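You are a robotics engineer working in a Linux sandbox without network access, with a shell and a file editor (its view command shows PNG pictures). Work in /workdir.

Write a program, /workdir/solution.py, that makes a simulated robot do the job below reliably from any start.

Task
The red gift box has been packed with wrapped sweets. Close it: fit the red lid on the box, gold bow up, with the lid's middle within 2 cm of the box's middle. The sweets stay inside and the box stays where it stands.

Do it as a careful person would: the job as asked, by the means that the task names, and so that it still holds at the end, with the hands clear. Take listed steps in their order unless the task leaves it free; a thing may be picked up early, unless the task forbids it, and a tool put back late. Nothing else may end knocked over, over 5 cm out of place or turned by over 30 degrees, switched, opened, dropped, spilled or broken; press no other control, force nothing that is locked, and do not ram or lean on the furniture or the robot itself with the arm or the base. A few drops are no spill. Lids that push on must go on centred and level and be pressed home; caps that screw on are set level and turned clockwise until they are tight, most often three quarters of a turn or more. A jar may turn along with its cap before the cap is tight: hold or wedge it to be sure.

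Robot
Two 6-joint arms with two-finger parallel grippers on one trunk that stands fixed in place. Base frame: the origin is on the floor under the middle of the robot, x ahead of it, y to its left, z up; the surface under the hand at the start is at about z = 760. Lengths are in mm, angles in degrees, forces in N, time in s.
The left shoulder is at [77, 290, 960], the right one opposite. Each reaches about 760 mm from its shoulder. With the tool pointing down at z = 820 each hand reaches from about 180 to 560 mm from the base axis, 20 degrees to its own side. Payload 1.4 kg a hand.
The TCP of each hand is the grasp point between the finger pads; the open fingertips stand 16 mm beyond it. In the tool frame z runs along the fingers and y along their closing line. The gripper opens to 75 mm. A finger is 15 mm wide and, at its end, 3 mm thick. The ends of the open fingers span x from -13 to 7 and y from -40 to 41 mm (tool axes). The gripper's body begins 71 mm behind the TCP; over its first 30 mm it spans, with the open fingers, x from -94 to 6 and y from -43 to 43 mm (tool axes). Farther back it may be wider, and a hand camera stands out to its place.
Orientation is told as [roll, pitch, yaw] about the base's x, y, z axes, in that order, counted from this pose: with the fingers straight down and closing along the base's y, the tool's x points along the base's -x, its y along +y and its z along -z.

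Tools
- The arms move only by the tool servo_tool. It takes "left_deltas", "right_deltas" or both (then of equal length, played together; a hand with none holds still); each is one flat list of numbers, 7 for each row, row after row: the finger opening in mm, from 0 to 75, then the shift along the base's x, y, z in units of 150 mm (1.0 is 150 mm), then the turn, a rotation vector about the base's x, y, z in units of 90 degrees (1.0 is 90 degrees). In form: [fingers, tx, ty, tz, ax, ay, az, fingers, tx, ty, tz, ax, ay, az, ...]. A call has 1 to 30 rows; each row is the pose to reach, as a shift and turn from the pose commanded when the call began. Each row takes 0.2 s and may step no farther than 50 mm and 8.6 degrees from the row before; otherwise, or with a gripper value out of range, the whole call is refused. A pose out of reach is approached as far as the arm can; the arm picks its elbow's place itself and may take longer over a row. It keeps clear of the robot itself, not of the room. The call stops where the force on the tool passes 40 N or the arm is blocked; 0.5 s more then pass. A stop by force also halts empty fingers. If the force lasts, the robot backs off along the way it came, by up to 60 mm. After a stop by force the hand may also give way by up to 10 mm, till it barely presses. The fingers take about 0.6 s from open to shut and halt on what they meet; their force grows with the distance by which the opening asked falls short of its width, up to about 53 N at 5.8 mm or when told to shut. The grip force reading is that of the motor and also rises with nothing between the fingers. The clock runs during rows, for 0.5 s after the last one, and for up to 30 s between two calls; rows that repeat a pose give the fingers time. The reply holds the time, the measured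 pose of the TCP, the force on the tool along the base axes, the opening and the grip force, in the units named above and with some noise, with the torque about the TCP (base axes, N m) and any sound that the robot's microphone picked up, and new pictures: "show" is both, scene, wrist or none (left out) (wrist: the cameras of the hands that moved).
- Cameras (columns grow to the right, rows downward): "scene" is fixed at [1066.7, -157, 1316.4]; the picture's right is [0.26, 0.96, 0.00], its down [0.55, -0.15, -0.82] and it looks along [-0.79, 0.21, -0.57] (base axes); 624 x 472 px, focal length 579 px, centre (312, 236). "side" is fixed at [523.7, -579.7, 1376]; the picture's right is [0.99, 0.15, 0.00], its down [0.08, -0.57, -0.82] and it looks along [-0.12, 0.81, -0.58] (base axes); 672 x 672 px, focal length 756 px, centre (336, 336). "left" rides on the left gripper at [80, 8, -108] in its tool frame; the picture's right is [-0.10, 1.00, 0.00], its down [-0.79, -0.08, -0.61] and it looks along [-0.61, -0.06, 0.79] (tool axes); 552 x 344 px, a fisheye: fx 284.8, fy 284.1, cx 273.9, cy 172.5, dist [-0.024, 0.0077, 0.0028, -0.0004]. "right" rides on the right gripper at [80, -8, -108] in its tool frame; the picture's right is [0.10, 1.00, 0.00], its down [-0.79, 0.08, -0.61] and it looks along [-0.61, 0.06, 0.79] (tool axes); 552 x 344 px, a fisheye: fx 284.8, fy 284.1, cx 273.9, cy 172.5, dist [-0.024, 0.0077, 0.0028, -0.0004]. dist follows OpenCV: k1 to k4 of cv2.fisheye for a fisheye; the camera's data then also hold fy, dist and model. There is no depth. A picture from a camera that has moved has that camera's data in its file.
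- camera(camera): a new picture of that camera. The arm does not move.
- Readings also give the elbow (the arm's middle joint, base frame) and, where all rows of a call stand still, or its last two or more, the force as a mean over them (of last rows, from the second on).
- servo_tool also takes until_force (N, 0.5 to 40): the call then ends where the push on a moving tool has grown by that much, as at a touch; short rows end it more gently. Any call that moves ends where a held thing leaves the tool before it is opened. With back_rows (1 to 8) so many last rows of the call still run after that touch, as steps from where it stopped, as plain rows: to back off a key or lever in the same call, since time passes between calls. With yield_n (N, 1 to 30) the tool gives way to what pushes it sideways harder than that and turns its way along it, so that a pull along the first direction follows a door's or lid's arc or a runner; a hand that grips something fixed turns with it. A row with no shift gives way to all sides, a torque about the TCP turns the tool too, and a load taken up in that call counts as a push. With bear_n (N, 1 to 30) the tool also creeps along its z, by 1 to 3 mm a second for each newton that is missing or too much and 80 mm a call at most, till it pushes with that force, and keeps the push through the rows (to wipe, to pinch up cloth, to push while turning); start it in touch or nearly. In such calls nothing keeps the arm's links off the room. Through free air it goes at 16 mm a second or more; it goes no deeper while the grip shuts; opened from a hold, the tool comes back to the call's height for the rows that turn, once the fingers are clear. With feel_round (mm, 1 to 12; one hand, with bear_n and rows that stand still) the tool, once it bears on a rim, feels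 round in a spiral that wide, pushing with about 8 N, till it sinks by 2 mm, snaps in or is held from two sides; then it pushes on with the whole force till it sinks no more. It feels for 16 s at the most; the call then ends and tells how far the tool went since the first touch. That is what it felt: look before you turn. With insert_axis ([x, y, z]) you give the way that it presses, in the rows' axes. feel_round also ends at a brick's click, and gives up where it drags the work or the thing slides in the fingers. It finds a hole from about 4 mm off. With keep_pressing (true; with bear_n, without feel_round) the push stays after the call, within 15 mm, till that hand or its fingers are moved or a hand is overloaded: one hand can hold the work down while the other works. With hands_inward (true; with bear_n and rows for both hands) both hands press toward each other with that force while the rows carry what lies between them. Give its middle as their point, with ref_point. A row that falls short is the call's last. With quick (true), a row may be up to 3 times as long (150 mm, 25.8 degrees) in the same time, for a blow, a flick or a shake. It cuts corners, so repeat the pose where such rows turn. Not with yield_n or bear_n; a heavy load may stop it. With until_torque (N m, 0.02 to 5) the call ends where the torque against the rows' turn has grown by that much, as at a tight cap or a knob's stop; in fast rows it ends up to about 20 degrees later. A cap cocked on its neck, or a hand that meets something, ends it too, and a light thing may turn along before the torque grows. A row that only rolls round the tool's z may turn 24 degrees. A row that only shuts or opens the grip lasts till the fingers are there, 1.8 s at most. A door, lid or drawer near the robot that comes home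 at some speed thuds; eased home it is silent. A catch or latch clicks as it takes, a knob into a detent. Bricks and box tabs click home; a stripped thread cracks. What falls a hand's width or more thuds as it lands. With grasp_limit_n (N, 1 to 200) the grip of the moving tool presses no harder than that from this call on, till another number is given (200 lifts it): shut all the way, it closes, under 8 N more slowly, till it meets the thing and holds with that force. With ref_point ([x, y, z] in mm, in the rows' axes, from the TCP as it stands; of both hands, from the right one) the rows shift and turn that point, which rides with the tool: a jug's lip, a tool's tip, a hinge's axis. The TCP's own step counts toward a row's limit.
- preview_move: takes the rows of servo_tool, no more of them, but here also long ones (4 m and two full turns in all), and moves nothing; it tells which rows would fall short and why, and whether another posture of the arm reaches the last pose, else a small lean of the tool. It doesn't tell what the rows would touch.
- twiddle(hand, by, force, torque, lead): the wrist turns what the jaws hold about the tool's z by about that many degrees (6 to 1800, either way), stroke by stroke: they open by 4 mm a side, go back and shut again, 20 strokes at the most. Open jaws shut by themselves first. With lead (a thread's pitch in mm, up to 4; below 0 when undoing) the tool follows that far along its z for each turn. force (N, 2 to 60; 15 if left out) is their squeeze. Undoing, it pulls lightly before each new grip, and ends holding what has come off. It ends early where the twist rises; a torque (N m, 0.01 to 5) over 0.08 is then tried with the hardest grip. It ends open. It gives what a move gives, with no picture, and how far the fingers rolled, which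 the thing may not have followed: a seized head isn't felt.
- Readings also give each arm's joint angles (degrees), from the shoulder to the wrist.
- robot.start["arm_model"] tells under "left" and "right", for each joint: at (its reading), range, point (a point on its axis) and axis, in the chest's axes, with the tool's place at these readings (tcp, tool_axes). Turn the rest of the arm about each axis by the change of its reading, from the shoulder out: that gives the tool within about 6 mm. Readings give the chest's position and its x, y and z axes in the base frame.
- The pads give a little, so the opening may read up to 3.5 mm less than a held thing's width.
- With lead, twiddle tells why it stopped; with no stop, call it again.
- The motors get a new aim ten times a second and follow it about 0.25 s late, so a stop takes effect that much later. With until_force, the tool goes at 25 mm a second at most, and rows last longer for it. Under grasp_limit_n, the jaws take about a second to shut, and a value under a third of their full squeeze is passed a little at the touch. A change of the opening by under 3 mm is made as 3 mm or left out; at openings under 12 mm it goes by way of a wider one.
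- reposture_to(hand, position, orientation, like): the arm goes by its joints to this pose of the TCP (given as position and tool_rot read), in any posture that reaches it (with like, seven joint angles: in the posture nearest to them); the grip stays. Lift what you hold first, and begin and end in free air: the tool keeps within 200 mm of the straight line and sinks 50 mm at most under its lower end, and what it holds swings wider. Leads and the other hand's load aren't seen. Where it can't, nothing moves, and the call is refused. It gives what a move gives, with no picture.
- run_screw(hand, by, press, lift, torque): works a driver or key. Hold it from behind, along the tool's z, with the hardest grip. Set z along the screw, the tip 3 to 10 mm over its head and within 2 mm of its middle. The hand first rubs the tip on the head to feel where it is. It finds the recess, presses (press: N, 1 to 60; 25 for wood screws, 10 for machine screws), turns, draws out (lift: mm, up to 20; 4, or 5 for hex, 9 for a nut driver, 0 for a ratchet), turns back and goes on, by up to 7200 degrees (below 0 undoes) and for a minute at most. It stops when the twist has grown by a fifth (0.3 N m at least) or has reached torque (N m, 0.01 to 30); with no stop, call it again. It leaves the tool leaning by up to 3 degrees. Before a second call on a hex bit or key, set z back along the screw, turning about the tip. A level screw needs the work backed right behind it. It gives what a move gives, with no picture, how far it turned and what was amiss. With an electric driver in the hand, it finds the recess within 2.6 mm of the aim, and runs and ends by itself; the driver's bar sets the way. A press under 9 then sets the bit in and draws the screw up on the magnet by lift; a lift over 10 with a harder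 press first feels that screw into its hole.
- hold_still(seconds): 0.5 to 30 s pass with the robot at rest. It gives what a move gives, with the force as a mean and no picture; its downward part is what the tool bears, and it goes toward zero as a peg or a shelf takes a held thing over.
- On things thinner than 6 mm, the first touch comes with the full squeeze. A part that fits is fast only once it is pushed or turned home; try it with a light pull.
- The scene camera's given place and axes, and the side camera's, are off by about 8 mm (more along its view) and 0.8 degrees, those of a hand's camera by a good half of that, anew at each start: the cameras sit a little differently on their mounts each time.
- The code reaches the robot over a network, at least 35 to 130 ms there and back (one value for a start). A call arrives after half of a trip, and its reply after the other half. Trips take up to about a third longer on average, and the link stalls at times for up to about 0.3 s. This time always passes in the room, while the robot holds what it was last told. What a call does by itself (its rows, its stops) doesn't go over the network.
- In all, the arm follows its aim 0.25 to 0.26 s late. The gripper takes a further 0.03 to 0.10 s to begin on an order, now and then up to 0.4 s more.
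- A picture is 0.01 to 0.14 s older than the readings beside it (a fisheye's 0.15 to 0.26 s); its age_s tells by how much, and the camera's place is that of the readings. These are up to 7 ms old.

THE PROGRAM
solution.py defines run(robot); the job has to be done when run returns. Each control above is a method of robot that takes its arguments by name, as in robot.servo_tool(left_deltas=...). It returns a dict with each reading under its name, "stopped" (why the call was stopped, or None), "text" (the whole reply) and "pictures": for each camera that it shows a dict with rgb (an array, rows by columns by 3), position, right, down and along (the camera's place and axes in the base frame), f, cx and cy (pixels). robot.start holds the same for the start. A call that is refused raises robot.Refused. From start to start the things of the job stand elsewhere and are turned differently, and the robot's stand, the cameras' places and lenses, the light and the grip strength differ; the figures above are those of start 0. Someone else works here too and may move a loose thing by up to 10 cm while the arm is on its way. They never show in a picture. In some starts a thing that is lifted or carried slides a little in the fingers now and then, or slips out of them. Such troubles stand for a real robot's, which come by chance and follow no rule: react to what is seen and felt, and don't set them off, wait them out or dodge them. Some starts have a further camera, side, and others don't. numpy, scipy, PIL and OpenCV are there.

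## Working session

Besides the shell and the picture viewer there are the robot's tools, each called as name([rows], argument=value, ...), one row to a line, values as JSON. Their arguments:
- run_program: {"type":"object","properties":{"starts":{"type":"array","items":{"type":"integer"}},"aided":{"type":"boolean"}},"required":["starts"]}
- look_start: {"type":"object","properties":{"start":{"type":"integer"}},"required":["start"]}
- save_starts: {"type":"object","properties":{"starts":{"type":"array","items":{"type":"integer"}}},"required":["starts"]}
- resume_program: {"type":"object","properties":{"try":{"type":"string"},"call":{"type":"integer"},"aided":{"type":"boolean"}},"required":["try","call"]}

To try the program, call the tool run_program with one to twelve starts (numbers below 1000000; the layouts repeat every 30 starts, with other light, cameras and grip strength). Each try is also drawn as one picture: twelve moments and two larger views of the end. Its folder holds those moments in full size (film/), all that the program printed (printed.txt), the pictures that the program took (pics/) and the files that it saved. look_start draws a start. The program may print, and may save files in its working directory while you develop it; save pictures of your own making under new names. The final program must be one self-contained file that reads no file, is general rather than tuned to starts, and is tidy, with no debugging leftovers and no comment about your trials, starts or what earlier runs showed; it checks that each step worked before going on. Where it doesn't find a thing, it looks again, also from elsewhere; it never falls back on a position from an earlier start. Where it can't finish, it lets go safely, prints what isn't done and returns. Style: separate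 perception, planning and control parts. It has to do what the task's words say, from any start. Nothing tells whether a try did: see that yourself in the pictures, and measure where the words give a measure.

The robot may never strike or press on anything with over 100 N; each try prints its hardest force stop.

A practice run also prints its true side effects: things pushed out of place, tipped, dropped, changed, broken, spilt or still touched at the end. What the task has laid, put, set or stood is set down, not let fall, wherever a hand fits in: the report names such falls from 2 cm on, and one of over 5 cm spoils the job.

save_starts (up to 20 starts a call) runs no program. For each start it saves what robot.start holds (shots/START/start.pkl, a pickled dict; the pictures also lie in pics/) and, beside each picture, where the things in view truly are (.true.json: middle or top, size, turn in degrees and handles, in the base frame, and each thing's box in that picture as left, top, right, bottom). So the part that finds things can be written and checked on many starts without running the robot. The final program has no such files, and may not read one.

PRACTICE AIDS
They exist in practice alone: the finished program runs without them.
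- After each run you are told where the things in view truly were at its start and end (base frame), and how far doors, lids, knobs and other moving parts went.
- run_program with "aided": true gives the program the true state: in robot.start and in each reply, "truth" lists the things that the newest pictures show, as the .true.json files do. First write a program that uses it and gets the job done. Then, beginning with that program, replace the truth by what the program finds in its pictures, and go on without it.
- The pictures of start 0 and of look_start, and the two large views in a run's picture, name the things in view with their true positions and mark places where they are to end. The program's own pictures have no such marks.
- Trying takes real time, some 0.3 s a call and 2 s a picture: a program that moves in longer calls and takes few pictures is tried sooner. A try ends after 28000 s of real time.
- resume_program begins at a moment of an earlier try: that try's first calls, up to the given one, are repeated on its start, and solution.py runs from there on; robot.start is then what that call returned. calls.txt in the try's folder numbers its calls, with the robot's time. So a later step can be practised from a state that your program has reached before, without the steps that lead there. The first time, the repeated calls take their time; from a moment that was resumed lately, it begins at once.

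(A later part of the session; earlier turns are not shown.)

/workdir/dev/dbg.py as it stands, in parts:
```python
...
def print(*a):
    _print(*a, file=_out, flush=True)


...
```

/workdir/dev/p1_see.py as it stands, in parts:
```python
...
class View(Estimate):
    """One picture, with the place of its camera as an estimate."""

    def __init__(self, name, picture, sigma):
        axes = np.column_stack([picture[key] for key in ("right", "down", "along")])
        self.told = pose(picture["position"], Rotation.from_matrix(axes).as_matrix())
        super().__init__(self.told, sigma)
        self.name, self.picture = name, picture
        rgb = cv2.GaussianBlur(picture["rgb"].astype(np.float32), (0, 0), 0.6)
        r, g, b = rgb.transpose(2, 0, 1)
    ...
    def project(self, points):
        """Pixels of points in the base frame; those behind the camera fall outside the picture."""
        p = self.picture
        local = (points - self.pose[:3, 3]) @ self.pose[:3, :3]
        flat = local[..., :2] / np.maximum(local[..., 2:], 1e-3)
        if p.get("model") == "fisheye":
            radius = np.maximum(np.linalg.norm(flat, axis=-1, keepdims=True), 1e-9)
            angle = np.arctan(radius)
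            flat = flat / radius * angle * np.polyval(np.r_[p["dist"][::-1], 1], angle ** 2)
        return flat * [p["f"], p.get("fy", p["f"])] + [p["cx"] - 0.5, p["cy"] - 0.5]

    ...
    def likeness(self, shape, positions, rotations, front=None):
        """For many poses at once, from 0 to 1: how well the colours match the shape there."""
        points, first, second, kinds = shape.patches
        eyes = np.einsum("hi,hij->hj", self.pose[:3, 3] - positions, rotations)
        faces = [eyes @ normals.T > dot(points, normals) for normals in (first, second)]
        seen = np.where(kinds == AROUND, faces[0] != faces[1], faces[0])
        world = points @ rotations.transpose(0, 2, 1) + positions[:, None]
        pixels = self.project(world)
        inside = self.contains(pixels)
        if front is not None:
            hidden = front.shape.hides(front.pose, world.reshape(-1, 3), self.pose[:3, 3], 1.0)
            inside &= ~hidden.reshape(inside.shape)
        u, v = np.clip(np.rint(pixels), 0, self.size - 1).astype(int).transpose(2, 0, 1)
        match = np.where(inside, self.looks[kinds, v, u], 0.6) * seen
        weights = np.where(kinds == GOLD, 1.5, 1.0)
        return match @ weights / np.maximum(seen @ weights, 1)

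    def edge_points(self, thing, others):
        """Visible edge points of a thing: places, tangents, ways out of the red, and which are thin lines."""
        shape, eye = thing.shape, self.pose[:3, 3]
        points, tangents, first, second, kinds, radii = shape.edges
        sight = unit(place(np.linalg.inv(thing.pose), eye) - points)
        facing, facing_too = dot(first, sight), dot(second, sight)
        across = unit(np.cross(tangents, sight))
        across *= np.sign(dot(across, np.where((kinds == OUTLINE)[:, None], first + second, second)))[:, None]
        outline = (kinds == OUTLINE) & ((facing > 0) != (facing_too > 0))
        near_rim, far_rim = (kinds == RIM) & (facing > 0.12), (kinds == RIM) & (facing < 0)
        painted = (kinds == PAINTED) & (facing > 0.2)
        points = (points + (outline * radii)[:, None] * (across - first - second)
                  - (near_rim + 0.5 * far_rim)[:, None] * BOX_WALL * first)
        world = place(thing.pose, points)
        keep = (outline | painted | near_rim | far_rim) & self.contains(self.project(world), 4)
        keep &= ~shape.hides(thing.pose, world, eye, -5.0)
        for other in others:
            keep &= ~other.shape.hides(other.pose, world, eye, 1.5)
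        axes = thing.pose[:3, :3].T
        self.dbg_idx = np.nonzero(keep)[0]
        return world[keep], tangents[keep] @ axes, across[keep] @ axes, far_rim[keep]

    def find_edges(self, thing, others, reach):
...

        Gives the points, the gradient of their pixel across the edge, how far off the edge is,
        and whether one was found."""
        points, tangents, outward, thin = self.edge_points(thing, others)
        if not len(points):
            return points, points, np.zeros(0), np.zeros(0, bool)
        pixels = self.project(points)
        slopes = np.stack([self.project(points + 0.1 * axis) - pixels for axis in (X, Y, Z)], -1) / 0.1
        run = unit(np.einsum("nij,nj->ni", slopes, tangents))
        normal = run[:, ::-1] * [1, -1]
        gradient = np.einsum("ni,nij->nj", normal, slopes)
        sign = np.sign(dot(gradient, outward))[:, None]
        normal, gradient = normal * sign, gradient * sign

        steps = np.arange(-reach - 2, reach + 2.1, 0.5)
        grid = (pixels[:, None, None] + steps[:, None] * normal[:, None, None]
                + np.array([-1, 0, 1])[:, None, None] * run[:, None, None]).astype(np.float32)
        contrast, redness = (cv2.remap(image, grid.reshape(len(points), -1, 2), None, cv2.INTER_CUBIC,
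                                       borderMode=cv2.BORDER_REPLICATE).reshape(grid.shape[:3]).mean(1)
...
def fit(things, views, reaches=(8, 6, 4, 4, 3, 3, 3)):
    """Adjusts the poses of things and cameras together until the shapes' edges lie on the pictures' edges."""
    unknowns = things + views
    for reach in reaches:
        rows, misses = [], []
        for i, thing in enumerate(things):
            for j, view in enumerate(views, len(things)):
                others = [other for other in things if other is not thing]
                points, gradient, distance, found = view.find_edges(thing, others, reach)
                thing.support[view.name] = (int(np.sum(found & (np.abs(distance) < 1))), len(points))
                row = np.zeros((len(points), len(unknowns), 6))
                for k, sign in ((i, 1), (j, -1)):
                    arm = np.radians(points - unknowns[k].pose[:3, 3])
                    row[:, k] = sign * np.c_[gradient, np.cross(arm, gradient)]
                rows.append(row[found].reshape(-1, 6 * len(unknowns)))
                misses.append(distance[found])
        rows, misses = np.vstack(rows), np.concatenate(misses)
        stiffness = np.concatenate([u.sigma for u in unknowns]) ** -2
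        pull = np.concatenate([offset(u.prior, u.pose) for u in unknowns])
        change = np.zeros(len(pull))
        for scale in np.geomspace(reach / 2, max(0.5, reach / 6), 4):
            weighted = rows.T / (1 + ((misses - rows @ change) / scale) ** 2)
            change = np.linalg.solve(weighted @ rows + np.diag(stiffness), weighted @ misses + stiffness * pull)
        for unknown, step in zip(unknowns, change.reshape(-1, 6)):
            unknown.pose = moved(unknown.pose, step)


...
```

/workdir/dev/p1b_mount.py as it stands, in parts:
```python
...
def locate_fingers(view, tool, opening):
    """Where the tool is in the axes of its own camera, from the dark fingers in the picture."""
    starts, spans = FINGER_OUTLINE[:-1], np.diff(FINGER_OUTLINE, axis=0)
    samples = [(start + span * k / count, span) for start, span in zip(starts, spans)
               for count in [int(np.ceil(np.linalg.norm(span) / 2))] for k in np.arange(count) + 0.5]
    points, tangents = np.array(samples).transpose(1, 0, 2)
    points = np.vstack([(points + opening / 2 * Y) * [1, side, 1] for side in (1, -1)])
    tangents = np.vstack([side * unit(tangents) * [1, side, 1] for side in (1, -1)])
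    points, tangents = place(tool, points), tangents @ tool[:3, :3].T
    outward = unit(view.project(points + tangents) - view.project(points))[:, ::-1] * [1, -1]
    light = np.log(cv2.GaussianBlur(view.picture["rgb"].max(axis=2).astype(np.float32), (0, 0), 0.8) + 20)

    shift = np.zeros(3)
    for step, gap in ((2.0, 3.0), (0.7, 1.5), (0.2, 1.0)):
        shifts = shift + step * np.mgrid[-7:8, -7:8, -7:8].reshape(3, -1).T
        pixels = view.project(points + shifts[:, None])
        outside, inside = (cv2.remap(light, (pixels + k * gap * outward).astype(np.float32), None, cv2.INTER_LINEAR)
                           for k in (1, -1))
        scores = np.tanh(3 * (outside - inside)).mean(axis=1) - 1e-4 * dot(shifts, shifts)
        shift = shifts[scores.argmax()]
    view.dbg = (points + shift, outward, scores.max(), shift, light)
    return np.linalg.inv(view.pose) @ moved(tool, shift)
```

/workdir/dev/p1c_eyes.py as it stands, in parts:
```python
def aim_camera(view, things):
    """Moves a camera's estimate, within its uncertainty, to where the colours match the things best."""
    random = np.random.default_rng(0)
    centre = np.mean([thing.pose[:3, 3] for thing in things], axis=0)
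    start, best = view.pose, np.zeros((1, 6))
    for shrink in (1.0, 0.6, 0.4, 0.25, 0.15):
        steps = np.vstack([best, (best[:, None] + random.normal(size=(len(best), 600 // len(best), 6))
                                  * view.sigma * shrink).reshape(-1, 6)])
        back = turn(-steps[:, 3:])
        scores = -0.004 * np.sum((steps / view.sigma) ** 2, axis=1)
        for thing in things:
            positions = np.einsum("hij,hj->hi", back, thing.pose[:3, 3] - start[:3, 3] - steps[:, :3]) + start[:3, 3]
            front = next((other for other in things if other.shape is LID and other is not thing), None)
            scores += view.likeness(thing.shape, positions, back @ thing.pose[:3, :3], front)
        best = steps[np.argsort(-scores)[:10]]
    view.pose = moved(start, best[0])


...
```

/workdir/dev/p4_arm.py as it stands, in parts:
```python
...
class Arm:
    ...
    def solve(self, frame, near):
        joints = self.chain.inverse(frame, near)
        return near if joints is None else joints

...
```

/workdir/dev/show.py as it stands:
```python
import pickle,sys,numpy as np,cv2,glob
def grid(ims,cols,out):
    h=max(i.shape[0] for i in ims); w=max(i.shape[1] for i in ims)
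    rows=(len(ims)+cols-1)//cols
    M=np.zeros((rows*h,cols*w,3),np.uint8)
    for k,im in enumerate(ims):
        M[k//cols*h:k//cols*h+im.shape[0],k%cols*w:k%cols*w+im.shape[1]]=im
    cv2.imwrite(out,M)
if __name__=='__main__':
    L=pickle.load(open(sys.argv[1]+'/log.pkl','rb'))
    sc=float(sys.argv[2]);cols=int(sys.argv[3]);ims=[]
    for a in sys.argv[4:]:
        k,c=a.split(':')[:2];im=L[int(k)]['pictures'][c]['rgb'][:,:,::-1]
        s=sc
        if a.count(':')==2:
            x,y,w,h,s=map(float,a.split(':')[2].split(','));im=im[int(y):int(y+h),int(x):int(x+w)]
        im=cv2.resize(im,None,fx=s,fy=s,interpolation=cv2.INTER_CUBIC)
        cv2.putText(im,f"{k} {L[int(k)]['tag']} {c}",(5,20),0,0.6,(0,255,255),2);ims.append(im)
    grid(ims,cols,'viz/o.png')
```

```bash
mkdir -p /workdir/v2 && cd /workdir/v2 && cat > a_head.py <<'E'
"""Closes the gift box: one hand carries the lid by its bow while the other lends its camera.

Perception fits models of the lid and the box to the edges in all pictures at once. Planning chooses
the hand, the pinch and a corner-first way onto the box. Control moves the soft arms, and the job
looks after every step to see whether it worked. Lengths are in mm and angles in degrees; poses are
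4 x 4 matrices in the base frame unless said otherwise.
"""
from collections import namedtuple
from itertools import product

import cv2
import numpy as np
from scipy.spatial.transform import Rotation

TABLE_Z = 760.0
LID_HALF, LID_HEIGHT, LID_DEPTH = 64.5, 30.0, 26.0
BOX_HALF, BOX_HEIGHT, BOX_WALL = 60.3, 62.0, 1.5
RIBBON_HALF, RIBBON_THICKNESS = 9.0, 0.4
BOW_HALF_LENGTH, BOW_HALF_WIDTH, BOW_HEIGHT = 46.0, 8.0, 22.0


# ---------------------------------------------------------------- geometry

X, Y, Z = np.eye(3)
FINGERS_DOWN = np.diag([-1.0, 1.0, -1.0])
inverse = np.linalg.inv


def length(v):
    return np.linalg.norm(v, axis=-1)


def unit(v):
    return v / np.maximum(length(v)[..., None], 1e-9)


def dot(a, b):
    return np.sum(a * b, axis=-1)


def turn(degrees):
    """Rotation matrix (or matrices) of a rotation vector."""
    return Rotation.from_rotvec(degrees, degrees=True).as_matrix()


def pose(position=(0, 0, 0), rotation=np.eye(3)):
    result = np.eye(4)
    result[:3, :3], result[:3, 3] = rotation, position
    return result


def place(frame, points):
    return points @ frame[:3, :3].T + frame[:3, 3]


def offset(goal, origin):
    """Shift and turn, in base axes, that take origin to goal."""
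    spin = Rotation.from_matrix(goal[:3, :3] @ origin[:3, :3].T).as_rotvec(degrees=True)
    return np.r_[goal[:3, 3] - origin[:3, 3], spin]


def moved(frame, step):
    """The frame shifted by step[:3] and turned about its own origin by step[3:]."""
    step = np.r_[step, np.zeros(6 - len(step))]
    return pose(frame[:3, 3] + step[:3], turn(step[3:]) @ frame[:3, :3])


def near(a, b, shift, spin):
    way = offset(a, b)
    return length(way[:3]) <= shift and length(way[3:]) <= spin


def subdivide(start, goals, shift, spin):
    """Poses on straight lines from start through the goals, at most shift and spin apart."""
    poses = []
    for goal in goals:
        way = offset(goal, start)
        count = int(np.ceil(max(length(way[:3]) / shift, length(way[3:]) / spin, 1)))
        poses += [moved(start, way * (k + 1) / count) for k in range(count)]
        start = goal
    return poses


def heading(frame):
    return np.degrees(np.arctan2(frame[1, 0], frame[0, 0]))


def slope(frame):
    return np.degrees(np.arccos(np.clip(frame[2, 2], -1, 1)))


def levelled(frame, z):
    return pose([*frame[:2, 3], z], turn(heading(frame) * Z))
E
cat > b_see.py <<'E'


# ---------------------------------------------------------------- perception

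RED, GOLD, PLAIN, AROUND = range(4)            # what a patch of a shape should look like
OUTLINE, PAINTED, RIM = range(3)               # kinds of edge
EDGE_BIAS = 0.35                               # pixels by which blur makes red areas look smaller
SIDES = [(X, Y), (Y, -X), (-X, -Y), (-Y, X)]   # outward normal and direction of each wall
SURE, LIKELY, POOR = 0.75, 0.5, 0.25           # shares of a thing's edges that a picture bears out

# How far off a pose may be: along, then about, the base axes.
FIXED_CAMERA = (6, 6, 6, 0.6, 0.6, 0.6)
HAND_CAMERA = (8, 8, 8, 2.5, 2.5, 2.5)
KNOWN = (1, 1, 1, 0.1, 0.1, 0.1)
ON_TABLE = (50, 50, 0.3, 0.1, 0.1, 30)
IN_THE_AIR = (15, 15, 15, 8, 8, 8)

# Outline of a fingertip as its hand's camera sees it: tool x, y outward from the pad, tool z.
FINGER_OUTLINE = np.array([(-24.3, 0, -8), (-5.6, 0, 16), (6.1, 0, 16), (6.1, 2.8, 16), (7.1, 7, -12),
                           (8.1, 13.4, -30)])


class Shape:
    """A square, ribboned thing as sample points. Its origin is the middle of its foot; a bow lies along x."""

    def __init__(self, half, height, top_radius, corner_radius, is_open):
        self.half, self.height = half, height
        self.blocks = [(np.array([-half, -half, 0]), np.array([half, half, height]))]
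        edges, patches = [], []
        along = np.linspace(-half + 7, half - 7, 22)
        along = along[np.abs(along) > RIBBON_HALF + 2]
        up = np.arange(5, height - 4, 4.0)
        for out, run in SIDES:
            wall, ribboned = half * out, abs(out[1]) > 0
            edges += [(wall + s * run + is_open * Z, run, out, -Z, OUTLINE, 0.5) for s in along]
            edges += [(wall + s * run + height * Z, run, out, Z, RIM if is_open else OUTLINE, top_radius)
                      for s in along]
            edges += [(wall + half * run + z * Z, Z, out, run, OUTLINE, corner_radius) for z in up]
            for s in np.array([-0.85, -0.45, 0.45, 0.85]) * half:
                patches += [(wall + s * run + z * height * Z, out, out, RED) for z in (0.25, 0.75)]
                patches += [(wall + s * run + 5 * (out - Z), out, -Z, AROUND)]
                if is_open:
                    patches += [(wall + s * run + z * height * Z, -out, -out, PLAIN) for z in (0.7, 0.9)]
                    patches += [(wall + s * run + height * Z + 5 * (Z - out), out, out, PLAIN)]
                else:
                    patches += [(wall + s * run + height * Z + 5 * (out + Z), out, Z, AROUND)]
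                    patches += [(wall - 8 * out + s * run + height * Z, Z, Z, RED)]
            for z in (0.25, 0.75):
                patches += [(wall + half * run + z * height * Z + 5 * (out + run), out, run, AROUND)]
                patches += [(wall + z * height * Z, out, out, GOLD if ribboned else RED)]
            if ribboned:
                edges += [(wall + RIBBON_THICKNESS * out + k * RIBBON_HALF * run + z * Z, Z, out, -k * run, PAINTED, 0)
                          for z in up for k in (-1, 1)]
        if not is_open:
            top, bow = height * Z, np.array([BOW_HALF_LENGTH, BOW_HALF_WIDTH, 0])
            self.blocks.append((top - bow, top + bow + BOW_HEIGHT * Z))
            edges += [(top + RIBBON_THICKNESS * Z + k * RIBBON_HALF * X + s * Y, Y, Z, -k * X, PAINTED, 0)
                      for s in along for k in (-1, 1)]
            patches += [(top + s * Y, Z, Z, GOLD) for s in (-55, -40, -25, 25, 40, 55)]
            patches += [(top + s * X + 0.75 * BOW_HEIGHT * Z, Z, Z, GOLD) for s in (-35, -22, 0, 22, 35)]
            patches += [(top + 30 * (out + run), Z, Z, RED) for out, run in SIDES]
        self.edges = [np.array(column) for column in zip(*edges)]
        self.patches = [np.array(column) for column in zip(*patches)]


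LID = Shape(LID_HALF, LID_HEIGHT, 2.5, 6.0, is_open=False)
BOX = Shape(BOX_HALF, BOX_HEIGHT, 0.0, 1.2, is_open=True)


class Estimate:
    """A pose to be fitted, tied to its prior by sigma."""

    def __init__(self, prior, sigma):
        self.prior, self.pose, self.sigma = prior, prior, np.array(sigma, float)


class Thing(Estimate):
    """The lid or the box, with how many of its edge points each camera bears out, and of how many."""

    def __init__(self, shape, prior, sigma):
        super().__init__(prior, sigma)
        self.shape, self.support = shape, {}

    @property
    def evidence(self):
        return sum(hits for hits, _ in self.support.values())

    def share(self, camera):
        hits, expected = self.support.get(camera, (0, 0))
        return hits / max(expected, 35)

    @property
    def certainty(self):
        return max(map(self.share, self.support), default=0)

    def hides(self, points, eye, margin):
        """Which of the points this thing, grown by margin, hides from the eye."""
        local = inverse(self.pose)
        start = place(local, points)
        ray = place(local, eye) - start
        ray = np.where(np.abs(ray) < 1e-6, 1e-6, ray)
        hidden = np.zeros(points.shape[:-1], bool)
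        for (low, high), grow in zip(self.shape.blocks, (margin, 1.5)):
            a, b = (low - grow - start) / ray, (high + grow - start) / ray
            hidden |= np.maximum(np.minimum(a, b).max(-1), 0) < np.minimum(np.maximum(a, b).min(-1), 1)
        return hidden


class View(Estimate):
    """One picture, with the place of its camera as an estimate."""

    def __init__(self, name, picture, sigma):
        axes = np.column_stack([picture[key] for key in ("right", "down", "along")])
        self.told = pose(picture["position"], Rotation.from_matrix(axes).as_matrix())
        super().__init__(self.told, sigma)
        self.name, self.picture = name, picture
        r, g, b = cv2.GaussianBlur(picture["rgb"].astype(np.float32), (0, 0), 0.6).transpose(2, 0, 1)
        self.size = np.array(r.shape[::-1])
        self.contrast = r - g
        self.redness = (r - g) / (r + g + 10)
        red = np.clip((self.redness - 0.22) / 0.12, 0, 1)
        gold = np.clip(((g - b) / (g + b + 10) - 0.17) / 0.1, 0, 1) * (1 - red)
        self.looks = np.stack([red, gold, 1 - red - gold, 1 - red])

    def project(self, points):
        """Pixels of points in the base frame; those behind the camera fall outside the picture."""
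        lens = self.picture
        local = (points - self.pose[:3, 3]) @ self.pose[:3, :3]
        flat = local[..., :2] / np.maximum(local[..., 2:], 1e-3)
        if lens.get("model") == "fisheye":
            angle = np.arctan(length(flat))[..., None]
            flat = unit(flat) * angle * np.polyval(np.r_[lens["dist"][::-1], 1], angle ** 2)
        return flat * [lens["f"], lens.get("fy", lens["f"])] + [lens["cx"] - 0.5, lens["cy"] - 0.5]

    def contains(self, pixels, border=0):
        return np.all((pixels >= border) & (pixels <= self.size - 1 - border), axis=-1)

    def likeness(self, shape, positions, rotations, others):
        """For many poses at once, from 0 to 1: how well the colours match the shape there."""
        points, first, second, kinds = shape.patches
        eye = self.pose[:3, 3]
        eyes = np.einsum("hi,hij->hj", eye - positions, rotations)
        faces = [eyes @ normals.T > dot(points, normals) for normals in (first, second)]
        facing = np.where(kinds == AROUND, faces[0] != faces[1], faces[0])
        world = points @ rotations.transpose(0, 2, 1) + positions[:, None]
        pixels = self.project(world)
        known = self.contains(pixels)
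        for other in others:
            known &= ~other.hides(world + (kinds == AROUND)[:, None] * (world - eye), eye, 1.0)
        u, v = np.clip(np.rint(pixels), 0, self.size - 1).astype(int).transpose(2, 0, 1)
        weights = facing * np.where(kinds == GOLD, 1.5, 1.0) * np.where(known, 1.0, 0.5)
        return dot(np.where(known, self.looks[kinds, v, u], 0.6), weights) / np.maximum(weights.sum(1), 1)

    def edge_points(self, thing, others):
        """Visible edge points of a thing: places, tangents, ways out of the red, and which are thin lines."""
        eye = self.pose[:3, 3]
        points, tangents, first, second, kinds, radii = thing.shape.edges
        sight = unit(place(inverse(thing.pose), eye) - points)
        facing, facing_too = dot(first, sight), dot(second, sight)
        across = unit(np.cross(tangents, sight))
        across *= np.sign(dot(across, np.where((kinds == OUTLINE)[:, None], first + second, second)))[:, None]
        outline = (kinds == OUTLINE) & ((facing > 0) != (facing_too > 0))
        near_rim, far_rim = (kinds == RIM) & (facing > 0.12), (kinds == RIM) & (facing < 0)
        painted = (kinds == PAINTED) & (facing > 0.2)
        world = place(thing.pose, points + (outline * radii)[:, None] * (across - first - second)
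                      - (near_rim + 0.5 * far_rim)[:, None] * BOX_WALL * first)
        keep = (outline | painted | near_rim | far_rim) & self.contains(self.project(world), 4)
        keep &= ~thing.hides(world, eye, -5.0)
        for other in others:
            keep &= ~other.hides(world, eye, 1.5)
        axes = thing.pose[:3, :3].T
        return world[keep], tangents[keep] @ axes, across[keep] @ axes, far_rim[keep]

    def find_edges(self, thing, others, reach):
        """Looks across each edge point for the true edge, up to reach pixels away, and notes the support.

        For those found, gives the points, the gradient of their pixel across the edge, and its distance."""
        points, tangents, outward, thin = self.edge_points(thing, others)
        thing.support[self.name] = (0, 0)
        if not len(points):
            return points, points, np.zeros(0)
        pixels = self.project(points)
        slopes = np.stack([self.project(points + 0.1 * axis) - pixels for axis in (X, Y, Z)], -1) / 0.1
        run = unit(np.einsum("nij,nj->ni", slopes, tangents))
        normal = run[:, ::-1] * [1, -1]
        gradient = np.einsum("ni,nij->nj", normal, slopes)
        sign = np.sign(dot(gradient, outward))[:, None]
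        normal, gradient = normal * sign, gradient * sign

        steps = np.arange(-reach - 2, reach + 2.1, 0.5)
        grid = (pixels[:, None, None] + steps[:, None] * normal[:, None, None]
                + np.array([-1, 0, 1])[:, None, None] * run[:, None, None]).astype(np.float32)
        contrast, redness = (cv2.remap(image, grid.reshape(len(points), -1, 2), None, cv2.INTER_CUBIC,
                                       borderMode=cv2.BORDER_REPLICATE).reshape(grid.shape[:3]).mean(1)
                             for image in (self.contrast, self.redness))
        step = contrast[:, 2:-6] - contrast[:, 6:-2]
        step *= (redness[:, :-8] > 0.22) & (redness[:, 8:] < 0.7 * redness[:, :-8])
        line = contrast[:, 4:-4] - 0.5 * (contrast[:, :-8] + contrast[:, 8:])
        line *= np.abs(contrast[:, :-8] - contrast[:, 8:]) < line
        strength = np.where(thin[:, None], 2 * line, step)
        steps = steps[4:-4]
        best = steps[np.argmax(strength * (1 - 0.4 * (steps / reach) ** 2), axis=1)]
        window = np.abs(steps - best[:, None]) <= 1.5
        peak = np.where(window, strength, 0).max(1)
        mass = np.maximum(strength - 0.5 * peak[:, None], 0) * window
        distance = mass @ steps / np.maximum(mass.sum(1), 1e-6) + np.where(thin, 0, EDGE_BIAS)
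        found = (peak > 12) & (np.abs(best) < reach)

        expected, eye = np.ones(len(points), bool), self.pose[:3, 3]
        for other in others:    # red in front of red shows no edge
            expected &= found | ~other.hides(2 * points - eye, eye, 0.0)
        thing.support[self.name] = (int(np.sum(found & (np.abs(distance) < 1))), int(np.sum(expected)))
        return points[found], gradient[found], distance[found]


def fit(things, views, bystanders=()):
    """Adjusts the poses of things and cameras together until the shapes' edges lie on the pictures' edges."""
    unknowns = things + views
    for reach in (8, 6, 4, 4, 3, 3, 3):
        rows, misses = [], []
        for (i, thing), (j, view) in product(enumerate(things), enumerate(views, len(things))):
            others = [other for other in (*things, *bystanders) if other is not thing]
            points, gradient, distance = view.find_edges(thing, others, reach)
            row = np.zeros((len(points), len(unknowns), 6))
            for k, sign in ((i, 1), (j, -1)):
                lever = np.radians(points - unknowns[k].pose[:3, 3])
                row[:, k] = sign * np.c_[gradient, np.cross(lever, gradient)]
            rows.append(row.reshape(-1, 6 * len(unknowns)))
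            misses.append(distance)
        rows, misses = np.vstack(rows), np.concatenate(misses)
        stiffness = np.concatenate([u.sigma for u in unknowns]) ** -2
        pull = np.concatenate([offset(u.prior, u.pose) for u in unknowns])
        change = np.zeros(len(pull))
        for scale in np.geomspace(reach / 2, max(0.5, reach / 6), 4):
            weighted = rows.T / (1 + ((misses - rows @ change) / scale) ** 2)
            change = np.linalg.solve(weighted @ rows + np.diag(stiffness), weighted @ misses + stiffness * pull)
        for unknown, step in zip(unknowns, change.reshape(-1, 6)):
            unknown.pose = moved(unknown.pose, step)


def search(shape, views, others, positions, rotations, spread):
    """The two poses of a shape whose colours match best, refined from the guesses by random steps."""
    random = np.random.default_rng(0)

    def rate(positions, rotations):
        parts = np.array_split(np.arange(len(positions)), len(positions) // 2000 + 1)
        return np.concatenate([sum(view.likeness(shape, positions[k], rotations[k], others) ** 4 for view in views)
                               for k in parts])

    scores = rate(positions, rotations)
    for count, shrink in ((60, 1.0), (30, 0.7), (15, 0.5), (8, 0.35), (8, 0.2), (4, 0.1)):
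        best = np.argsort(-scores)[:count]
        steps = random.normal(size=(len(best), 60, 6)) * np.multiply(spread, shrink)
        steps[:, 0] = 0
        positions = (positions[best, None] + steps[..., :3]).reshape(-1, 3)
        rotations = turn(steps.reshape(-1, 6)[:, 3:]) @ np.repeat(rotations[best], 60, axis=0)
        scores = rate(positions, rotations)
        best = scores.reshape(-1, 60).argmax(1) + 60 * np.arange(len(best))
        positions, rotations, scores = positions[best], rotations[best], scores[best]
    return [pose(positions[k], rotations[k]) for k in np.argsort(-scores)[:2]]


def search_nearby(shape, views, others, expected, sigma):
    spread = np.minimum(sigma, 6) * (np.array(sigma) > 1)
    steps = np.random.default_rng(0).normal(size=(500, 6)) * 2 * spread
    return search(shape, views, others, expected[:3, 3] + steps[:, :3], turn(steps[:, 3:]) @ expected[:3, :3], spread)


def search_table(shape, view, others):
    """Searches for a shape that stands flat anywhere on the table."""
    spots = np.mgrid[200:950:12, -500:500:12, TABLE_Z:TABLE_Z + 1].reshape(3, -1).T
    pixels = view.project(spots + 0.5 * shape.height * Z)
    u, v = np.clip(pixels, 0, view.size - 1).astype(int).T
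    red_nearby = cv2.blur(view.looks[RED], (61, 61))[v, u] * view.contains(pixels, -30)
    spots = spots[np.argsort(-red_nearby)[:900]]
    rotations = turn(np.arange(0, 180, 12)[:, None] * Z)
    return search(shape, [view], others, np.repeat(spots, len(rotations), axis=0),
                  np.tile(rotations, (len(spots), 1, 1)), (6, 6, 0, 0, 0, 6))


def search_at_box(views, box, count=12000):
    """Searches for a lid that lies on the box or leans against it."""
    random = np.random.default_rng(0)
    away = turn(random.uniform(0, 360, (count, 1)) * Z)[:, :, 0]
    distance = random.uniform(0, 150, (count, 1))
    lean = random.uniform(0, 1, (count, 1)) * np.interp(distance, (0, 60), (15, 55))
    rotations = turn(lean * np.cross(Z, away)) @ turn(random.uniform(0, 180, (count, 1)) * Z)
    on_table = LID_HALF * np.abs(rotations[:, 2, :2]).sum(1, keepdims=True)
    on_rim = BOX_HEIGHT + (BOX_HALF - distance) * np.tan(np.radians(lean))
    height = np.maximum(on_table, on_rim - random.uniform(0, LID_DEPTH + 5, (count, 1)))
    return search(LID, views, [box], box.pose[:3, 3] + distance * away + height * Z, rotations, (6, 6, 6, 5, 5, 6))


def guesses(expected, views, others):
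    """Poses at which a thing might be, each with its sigma, the likeliest first."""
    shape, sigma = expected.shape, expected.sigma
    if expected.pose is not None:
        yield expected.pose, sigma
        yield search_nearby(shape, views, others, expected.pose, sigma)[0], sigma
    for view in views:
        for found in search_table(shape, view, others):
            yield found, ON_TABLE
    if shape is LID and others:
        for found in search_at_box(views, others[0]):
            yield found, IN_THE_AIR


def locate(expected, view_groups, others):
    """The thing where the pictures' edges bear it out, trying one group of views after another; or None."""
    for views in view_groups:
        tried = []
        for guess, sigma in guesses(expected, views, others):
            tried.append(Thing(expected.shape, guess, sigma))
            fit(tried[-1:], views, others)
            for view in views:
                view.pose = view.prior
            if tried[-1].certainty > SURE:
                return tried[-1]
        best = max(tried, key=lambda thing: thing.evidence * (thing.certainty > LIKELY))
        if best.certainty > LIKELY:
            return best
    return None


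def aim_by_colours(view, things):
    """The pose of a camera, within its uncertainty, from which the colours match the things best."""
    random = np.random.default_rng(0)
    eye, best = view.pose[:3, 3], np.zeros((1, 6))
    for shrink in (1.0, 0.6, 0.4, 0.25, 0.15):
        steps = best[:, None] + random.normal(size=(len(best), 600 // len(best), 6)) * view.sigma * shrink
        steps = np.vstack([best, steps.reshape(-1, 6)])
        back = turn(-steps[:, 3:])
        scores = -0.004 * np.sum((steps / view.sigma) ** 2, axis=1)
        for thing in things:
            positions = np.einsum("hij,hj->hi", back, thing.pose[:3, 3] - eye - steps[:, :3]) + eye
            scores += view.likeness(thing.shape, positions, back @ thing.pose[:3, :3],
                                    [other for other in things if other is not thing])
        best = steps[np.argsort(-scores)[:10]]
    return moved(view.pose, best[0])


def align(view, things):
    """Finds the place of a camera from things already located; tells whether its picture shows them."""
    tried = []
    for start in (view.pose, aim_by_colours(view, things)):
        view.pose = start
        copies = [Thing(thing.shape, thing.pose, np.minimum(thing.sigma, 2)) for thing in things]
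        fit(copies, [view])
        tried.append((sum(copy.evidence for copy in copies), max(copy.certainty for copy in copies), view.pose))
    _, certainty, view.pose = max(tried, key=lambda result: result[0])
    return certainty > POOR


def locate_fingers(view, tool, opening):
    """Where the tool is in the axes of its own camera, from the dark fingers in the picture."""
    starts, spans = FINGER_OUTLINE[:-1], np.diff(FINGER_OUTLINE, axis=0)
    samples = [(start + span * k / count, span) for start, span in zip(starts, spans)
               for count in [int(np.ceil(length(span) / 2))] for k in np.arange(count) + 0.5]
    points, tangents = np.array(samples).transpose(1, 0, 2)
    points = np.vstack([(points + opening / 2 * Y) * [1, side, 1] for side in (1, -1)])
    tangents = np.vstack([side * unit(tangents) * [1, side, 1] for side in (1, -1)])
    points, tangents = place(tool, points), tangents @ tool[:3, :3].T
    outward = unit(view.project(points + tangents) - view.project(points))[:, ::-1] * [1, -1]
    light = np.log(cv2.GaussianBlur(view.picture["rgb"].max(axis=2).astype(np.float32), (0, 0), 0.8) + 20)

    shift = np.zeros(3)
    for step, gap in ((2.0, 3.0), (0.7, 1.5), (0.2, 1.0)):
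        shifts = shift + step * np.mgrid[-7:8, -7:8, -7:8].reshape(3, -1).T
        pixels = view.project(points + shifts[:, None])
        outside, inside = (cv2.remap(light, (pixels + k * gap * outward).astype(np.float32), None, cv2.INTER_LINEAR)
                           for k in (1, -1))
        scores = np.tanh(3 * (outside - inside)).mean(axis=1) - 1e-4 * dot(shifts, shifts)
        shift = shifts[scores.argmax()]
    return inverse(view.pose) @ moved(tool, shift)


Sight = namedtuple("Sight", "lid box tools")   # poses, None where not found; tools by hand, of those seen


class Eyes:
    """Finds the lid, the box and the hands in all cameras together, and learns where the cameras truly are."""

    def __init__(self, start, arms):
        self.mounts = {hand: locate_fingers(View(hand, start["pictures"][hand], HAND_CAMERA), arm.tool, arm.width)
                       for hand, arm in arms.items()}
        self.errors = {name: np.zeros(6) for name in start["pictures"]}   # from told to true place
        self.calibrated_at = {}
        self.box = None

    def is_known(self, view):
        return view.name in self.calibrated_at and near(view.told, self.calibrated_at[view.name], 0.6, 0.3)

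    def prepare(self, name, picture):
        view = View(name, picture, HAND_CAMERA if name in self.mounts else FIXED_CAMERA)
        view.prior = view.pose = moved(view.told, self.errors[name])
        if self.is_known(view):
            view.sigma = np.array(KNOWN)
        return view

    def read(self, pictures, expected_lid=None, sigma=ON_TABLE):
        """What these pictures show; the lid is sought first where it is expected."""
        views = [self.prepare(name, picture) for name, picture in pictures.items()]
        steady = [view for view in views if self.is_known(view) or view.name == "scene"]
        shaky = [view for view in views if view not in steady]
        groups = [steady] + [[view] for view in shaky]
        lid = Thing(LID, expected_lid, sigma)
        box = locate(Thing(BOX, self.box, ON_TABLE), groups, [] if expected_lid is None else [lid])
        lid = locate(lid, groups, [box] if box else [])
        things = [thing for thing in (lid, box) if thing]
        if not things:
            return Sight(None, None, {})
        fit(things, steady)
        views = [view for view in steady if max(thing.share(view.name) for thing in things) > POOR]
        views += [view for view in shaky if align(view, things)]
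        for thing in things:
            thing.support.clear()
        if views:
            fit(things, views)
        views = [view for view in views if max(thing.share(view.name) for thing in things) > LIKELY]
        for view in views:
            if not self.is_known(view):
                self.errors[view.name], self.calibrated_at[view.name] = offset(view.pose, view.told), view.told
        lid, box = (thing.pose if thing and thing.certainty > LIKELY else None for thing in (lid, box))
        if box is not None:
            self.box = levelled(box, TABLE_Z)
        return Sight(lid, box, {view.name: view.pose @ self.mounts[view.name] for view in views
                                if view.name in self.mounts})
E
cat > util.py <<'E'
import pickle,json,glob,time,sys,cv2,numpy as np
sys.path.insert(0,'/workdir/dev')
from show import grid
np.set_printoptions(suppress=True,linewidth=220,precision=1)
def load(parts=('a_head','b_see','c_plan','d_arm')):
    ns={}
    for p in parts: exec(compile(open(f'/workdir/v2/{p}.py').read(),p,'exec'),ns)
    return ns
def truth(i):
    th={}
    for f in glob.glob(f'/workdir/shots/{i}/pics/*.true.json'):
        for t in json.load(open(f))['things']: th.setdefault(t['name'],t)
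    return th['box lid'],th['gift box']
def start(i): return pickle.load(open(f'/workdir/shots/{i}/start.pkl','rb'))
def spy(ns):
    "records the last fit"
    last={};f=ns['fit']
    def fit(things,views,b=()):
        f(things,views,b);last['things']=things;last['views']=views;last['n']=last.get('n',0)+1
    ns['fit']=fit
    return last
def sup(last):
    return ' '.join(v.name[:2]+' '+' '.join('%d/%d'%t.support.get(v.name,(0,0)) for t in last['things']) for v in last['views'])
E
cat > t1.py <<'E'
from util import *
ns=load(('a_head','b_see'));last=spy(ns);globals().update(ns)
class A:
    def __init__(s,st,h):
        s.tool=pose(st[h+'_position'],Rotation.from_euler('xyz',st[h+'_tool_rot'],degrees=True).as_matrix()@FINGERS_DOWN);s.width=st[h+'_grip_width']
for i in range(int(sys.argv[1]),int(sys.argv[2])):
    s=start(i);l,b=truth(i);t0=time.process_time()
    arms={h:A(s,h) for h in('left','right')}
    E=Eyes(s,arms);last['n']=0
    S=E.read(s['pictures'])
    e=lambda T,t:'None' if T is None else '%s %.1f'%(np.round(T[:2,3]-t['centre'][:2]),(heading(T)-t['yaw']+90)%180-90)
    print(i,e(S.lid,l),e(S.box,b),sup(last),[np.round(offset(T,arms[h].tool)).astype(int).tolist() for h,T in S.tools.items()],last['n'],'%.1fs'%(time.process_time()-t0))
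E
export OMP_NUM_THREADS=1 OPENBLAS_NUM_THREADS=1; (python3 t1.py 0 20 > /tmp/a.txt &  python3 t1.py 20 40 > /tmp/b.txt; wait); cat /tmp/a.txt /tmp/b.txt | sed 's/  */ /g; s/\.\]/]/g; s/\. / /g; s/, / /g'
```

```text
0 [10 1] 0.2 [-32 2] 0.4 sc 113/117 32/164 ri 6/112 126/164 le 109/123 22/164 si 124/124 21/118 [[-27 -4 2 -2 1 -3] [12 2 -2 1 -2 -2]] 12 2.4s
1 [-1 2] -0.3 [-0 3] 0.1 sc 126/126 143/146 ri 44/100 126/155 le 101/110 124/156 si 124/126 105/118 [[2 -4 2 -2 2 4] [0 6 -1 2 0 0]] 10 2.0s
2 [-6 -0] 0.2 [-6 -0] 0.0 sc 121/123 141/164 ri 60/120 108/146 le 51/114 99/164 si 108/108 156/164 [[-5 -2 1 -1 -1 -1] [-7 6 0 -1 4 2]] 10 1.9s
3 [ 1 -5] -0.1 [ 1 -5] -0.1 sc 127/128 137/146 ri 3/116 121/164 le 116/119 98/164 si 122/126 88/118 [[-1 2 1 -1 -4 1] [1 -2 0 2 1 -2]] 10 1.9s
4 [2 0] -0.3 [2 0] 0.0 sc 117/118 140/146 ri 69/117 127/146 le 66/123 101/164 si 125/126 146/164 [[1 6 -1 1 -1 -1] [2 -2 0 -1 -2 1]] 10 1.9s
5 [-2 -0] 0.3 [-2 0] -0.0 sc 119/120 140/146 ri 19/99 120/151 le 103/112 125/157 si 120/120 107/118 [[-2 3 0 -1 -3 2] [-2 -1 2 -3 -1 0]] 10 1.9s
6 [2 1] 0.2 [2 1] -0.1 sc 114/115 142/164 ri 66/104 92/138 le 71/106 119/159 si 124/124 119/136 [[5 -7 -3 -3 2 2] [2 -2 1 0 -2 1]] 10 2.0s
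7 [-2 -4] 0.5 [-2 -5] 0.1 sc 115/115 137/164 ri 78/103 137/157 le 66/96 116/150 si 119/120 99/127 [[-1 -6 1 0 1 1] [-3 -2 1 -1 1 1]] 10 2.0s
8 [-1 1] -0.3 [-1 1] 89.9 sc 119/119 109/118 ri 24/107 97/125 le 79/120 81/164 si 127/128 133/164 [[-2 3 3 1 -1 -2] [-1 -1 -1 1 -2 2]] 10 2.0s
9 [-1 3] -0.5 [-1 3] -0.1 sc 126/126 142/146 ri 44/86 113/151 le 63/105 102/154 si 116/120 112/118 [[-3 5 1 2 1 -1] [0 6 2 1 1 2]] 10 2.0s
10 [-1 -2] -0.2 [-1 -2] 0.1 sc 119/120 139/155 ri 61/105 120/147 le 70/110 121/154 si 120/120 94/118 [[0 -3 2 -2 0 -1] [-1 -1 0 2 -2 2]] 10 1.9s
11 [-2 2] -0.6 [-2 3] -0.3 sc 116/118 159/164 ri 25/99 137/157 le 100/118 139/164 si 128/128 161/164 [[0 -1 2 -2 2 1] [-2 3 1 0 -1 -2]] 10 2.0s
12 [-2 -1] 0.6 [-1 -2] 0.5 sc 115/119 126/159 ri 28/84 128/149 le 84/104 117/151 si 126/126 135/158 [[-3 5 1 2 -3 -2] [-4 1 2 -1 3 2]] 10 2.0s
13 [1 2] 0.6 [1 1] 0.1 sc 126/128 136/146 ri 30/118 106/164 le 61/114 102/136 si 127/128 160/164 [[4 -5 2 -3 0 0] [4 6 4 3 3 2]] 10 2.0s
14 [ 1 -4] 0.3 [ 1 -5] 0.1 sc 112/112 149/164 ri 30/105 134/162 le 86/121 130/164 si 123/126 144/164 [[1 -1 2 -1 -3 -2] [1 -6 1 1 -2 -2]] 10 2.0s
15 [-3 4] -0.1 [-3 3] 0.3 sc 116/118 124/146 ri 48/120 129/164 le 35/122 106/136 si 126/128 157/164 [[-2 0 3 0 1 0] [-4 6 1 2 1 0]] 16 2.9s
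16 [ 7 -2] 0.1 [ 6 -1] -0.4 sc 126/130 150/164 ri 59/110 117/141 le 114/120 131/164 si 124/124 156/164 [[2 8 2 2 -2 3] [5 -5 1 -1 -3 -1]] 10 2.0s
17 [1 1] 0.3 [1 0] 0.2 sc 125/126 152/164 ri 22/104 115/137 le 95/122 121/164 si 119/119 126/164 [[4 -2 0 -2 -1 -1] [2 2 2 1 0 1]] 10 2.0s
18 [4 2] 0.0 [4 2] -0.1 sc 123/126 145/164 ri 44/103 83/133 le 68/117 100/164 si 89/89 155/163 [[2 5 2 1 0 -2] [2 -1 0 -2 0 -1]] 10 2.0s
19 [3 4] -0.1 [3 4] -0.1 sc 108/108 138/164 ri 45/112 133/156 le 62/120 92/164 si 117/117 111/118 [[2 5 3 1 0 1] [3 7 0 0 1 2]] 10 2.0s
20 [-0 0] 0.3 [-0 1] -0.2 sc 126/128 136/146 ri 25/108 115/146 le 115/117 132/164 si 127/128 148/164 [[-1 5 -1 0 -2 -1] [-3 -4 2 -1 -1 3]] 10 2.0s
21 [ 5 -4] 0.3 [ 5 -3] 0.1 sc 117/120 135/146 ri 8/96 125/154 le 112/120 122/164 si 120/120 156/164 [[4 3 1 2 -2 -3] [5 1 1 0 2 1]] 10 1.9s
22 [-1 6] 0.7 [0 6] 0.3 sc 76/76 144/164 ri 69/98 98/154 le 41/112 71/164 si 120/120 86/118 [[-1 4 3 0 1 5]] 10 1.9s
23 [-2 2] -0.3 [-2 2] -0.0 sc 117/118 119/146 ri 58/93 92/150 le 72/98 128/149 si 128/128 111/118 [[-1 -4 0 -1 1 3] [-3 3 1 -1 0 1]] 10 1.8s
24 [-1 5] 0.4 [-1 5] -0.0 sc 97/101 137/157 ri 50/103 96/134 le 75/109 90/146 si 121/123 114/118 [[0 1 1 -1 1 -1] [0 9 -2 3 -1 3]] 10 1.9s
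25 [-4 1] -0.4 [-4 2] -0.1 sc 114/117 143/146 ri 53/114 89/138 le 112/117 110/164 si 124/124 110/118 [[-1 -4 -1 -3 1 1] [-3 3 0 2 -1 -1]] 10 1.9s
26 [1 4] 0.0 [1 5] -0.2 sc 101/102 139/164 ri 108/118 106/164 le 109/120 90/146 si 124/126 137/164 [[0 4 0 -1 -1 4] [1 4 2 -1 0 0]] 10 2.0s
27 [ 3 -3] -0.2 [ 3 -2] -0.2 sc 127/128 118/136 ri 67/104 105/153 le 65/120 83/164 si 120/120 143/146 [[2 -3 2 1 1 -1] [4 -3 1 0 -1 -3]] 10 2.0s
28 [-2 0] -0.2 [-2 0] 0.1 sc 117/118 133/153 ri 56/99 127/146 le 62/97 103/148 si 126/126 128/136 [[-1 -3 3 -2 0 1] [-2 3 2 1 0 1]] 10 2.1s
29 [ 3 -2] -0.4 [3 0] -0.5 sc 117/120 125/146 ri 80/123 125/161 le 88/120 133/164 si 126/126 98/118 [[1 -1 3 0 0 2] [4 -1 0 1 -2 -3]] 10 2.1s
30 [-0 -2] 0.2 [ 0 -1] -0.2 sc 115/115 145/164 ri 9/97 110/156 le 90/116 117/159 si 123/126 104/118 [[1 -7 0 -2 0 -4] [1 0 2 1 -2 -2]] 10 1.9s
31 [-3 2] -0.4 [-3 3] -0.3 sc 120/120 155/164 ri 53/96 78/135 le 98/107 117/155 si 128/128 135/146 [[1 -3 -1 -2 2 4] [0 8 0 1 0 1]] 10 2.0s
32 [-1 1] 0.5 [-0 -1] 0.4 sc 90/90 163/164 ri 60/120 118/146 le 42/114 102/164 si 115/117 101/118 [[1 -1 0 0 -1 -1] [-3 6 -1 0 4 3]] 10 2.0s
33 [-3 3] 0.1 [-3 3] 0.3 sc 128/128 141/164 ri 38/116 108/163 le 112/117 84/164 si 121/122 141/164 [[-5 9 3 0 -3 2] [-3 6 1 2 1 -3]] 10 2.1s
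34 [1 1] -0.4 [1 1] -0.0 sc 99/101 142/164 ri 57/114 101/146 le 89/114 112/164 si 120/120 125/136 [[0 5 1 1 -2 -1] [0 -2 2 0 -2 1]] 10 2.1s
35 [1 0] 0.2 [2 0] -0.2 sc 114/117 128/151 ri 13/99 122/151 le 102/112 121/158 si 122/122 104/118 [[1 3 1 -1 -3 1] [1 -1 1 -3 -1 0]] 10 2.0s
36 [-2 1] 0.3 [-2 1] 0.1 sc 127/128 140/164 ri 45/101 124/157 le 106/121 127/160 si 114/117 121/164 [[0 -7 0 -2 1 2] [-2 -2 1 -1 -2 1]] 10 2.1s
37 [-2 3] -0.8 [-2 3] -0.2 sc 113/116 136/164 ri 71/88 107/131 le 54/108 126/154 si 126/126 145/146 [[-2 1 1 0 1 1] [-2 5 -1 1 0 1]] 10 2.0s
38 [8 4] -0.2 [8 4] 0.1 sc 119/119 151/164 ri 24/108 106/134 le 54/120 122/164 si 124/126 101/118 [[7 6 3 0 -1 -2] [9 4 0 0 -2 2]] 10 2.0s
39 [1 2] -0.2 [2 1] 0.1 sc 126/126 142/146 ri 34/86 102/151 le 65/104 89/154 si 117/120 141/147 [[0 1 3 3 1 0] [1 3 2 0 1 2]] 10 1.9s
```

```bash
cd /workdir/v2; python3 - <<'E'
s=open('b_see.py').read()
old=s[s.index("        lid = Thing(LID, expected_lid, sigma)\n"):s.index("        things = [thing for thing in (lid, box) if thing]")]
new='''        expected_lid, expected_box = Thing(LID, expected_lid, sigma), Thing(BOX, self.box, ON_TABLE)
        lid = locate(expected_lid, groups[:1], [] if self.box is None else [expected_box])
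        box = locate(expected_box, groups, [lid] if lid else [])
        lid = lid or locate(expected_lid, groups, [box] if box else [])
'''
open('b_see.py','w').write(s.replace(old,new))
E
cat > /tmp/x.py <<'E'
import sys;sys.path.insert(0,'/workdir/v2')
from util import *
ns=load(('a_head','b_see'));globals().update(ns)
for i in (0,8):
    s=start(i);l,b=truth(i)
    v=View('scene',s['pictures']['scene'],FIXED_CAMERA)
    L=Thing(LID,search_table(LID,v,[])[0],ON_TABLE)
    for o in ([],[L]):
      for g in search_table(BOX,v,o):
        t=Thing(BOX,g,ON_TABLE);fit([t],[v],o);print(i,len(o),g[:2,3]-b['centre'][:2],round(heading(g)),v.likeness(BOX,g[None,:3,3],g[None,:3,:3],o).round(2)*100,t.pose[:2,3]-b['centre'][:2],t.support);v.pose=v.prior
E
python3 /tmp/x.py; export OMP_NUM_THREADS=1 OPENBLAS_NUM_THREADS=1; python3 t1.py 0 1;  python3 t1.py 8 9
```

```text
0 0 [118.9 137.8] 61 [92.] [125.4 138.7] {'scene': (47, 146)}
0 0 [120.3 148. ] 53 [87.] [125.4 139.1] {'scene': (47, 146)}
0 1 [16.7 32.9] 78 [72.] [ 3.3 17.2] {'scene': (147, 161)}
0 1 [15.8 33.1] 78 [73.] [ 3.3 17.2] {'scene': (147, 161)}
8 0 [-9.2  5.5] 9 [84.] [-6.1  2.8] {'scene': (110, 118)}
8 0 [-4.2 -4.5] 99 [89.] [-5.9  2.9] {'scene': (137, 146)}
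8 1 [-2.5 -4.2] 99 [90.] [-5.9  2.9] {'scene': (137, 146)}
8 1 [-8.7  5.6] 9 [84.] [-6.   2.7] {'scene': (110, 118)}
0 [11.  1.] 0.2 [-32.   2.] 0.4 sc 113/117 30/164 ri 6/112 126/164 le 109/123 22/164 si 124/124 22/118 [[-28, -4, 2, -2, 1, -3], [12, 2, -1, 1, -2, -2]] 12 3.1s
8 [-2.  1.] -0.3 [-1.  1.] 89.9 sc 119/119 109/118 ri 24/107 97/125 le 79/120 81/164 si 127/128 133/164 [[-2, 3, 3, 1, -1, -2], [-1, -1, -1, 1, -2, 2]] 10 2.3s
```

```bash
cd /workdir/v2; cat > /tmp/x.py <<'E'
import sys;sys.path.insert(0,'/workdir/v2')
from util import *
ns=load(('a_head','b_see'));globals().update(ns)
s=start(0);l,b=truth(0);print(l['centre'],b['centre'],b['yaw'])
v=View('scene',s['pictures']['scene'],FIXED_CAMERA)
L=Thing(LID,search_table(LID,v,[])[0],ON_TABLE)
im=s['pictures']['scene']['rgb'][:,:,::-1].copy()
im2=(v.looks[[2,1,0]].transpose(1,2,0)*255).astype(np.uint8).copy()
g=pose([*b['centre'][:2],760],turn(b['yaw']*Z))
for dx in(-10,0,10): print([v.likeness(BOX,g[None,:3,3]+[dx,dy,0],g[None,:3,:3],[L]).round(2)[0].item() for dy in(-10,0,10,20,30)])
for T,c in((g,(0,255,0)),):
    for p in v.project(place(T,BOX.edges[0])): cv2.circle(im,tuple(p.astype(int)),1,c,-1)
grid([im,im2],2,'/workdir/viz/o.png')
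E
python3 /tmp/x.py
```

```text
[624.0, 67.0, 786.0] [440.0, 0.0, 791.0] -90.0
[0.62, 0.6, 0.6, 0.64, 0.74]
[0.59, 0.61, 0.56, 0.71, 0.77]
[0.58, 0.63, 0.64, 0.82, 0.87]
```

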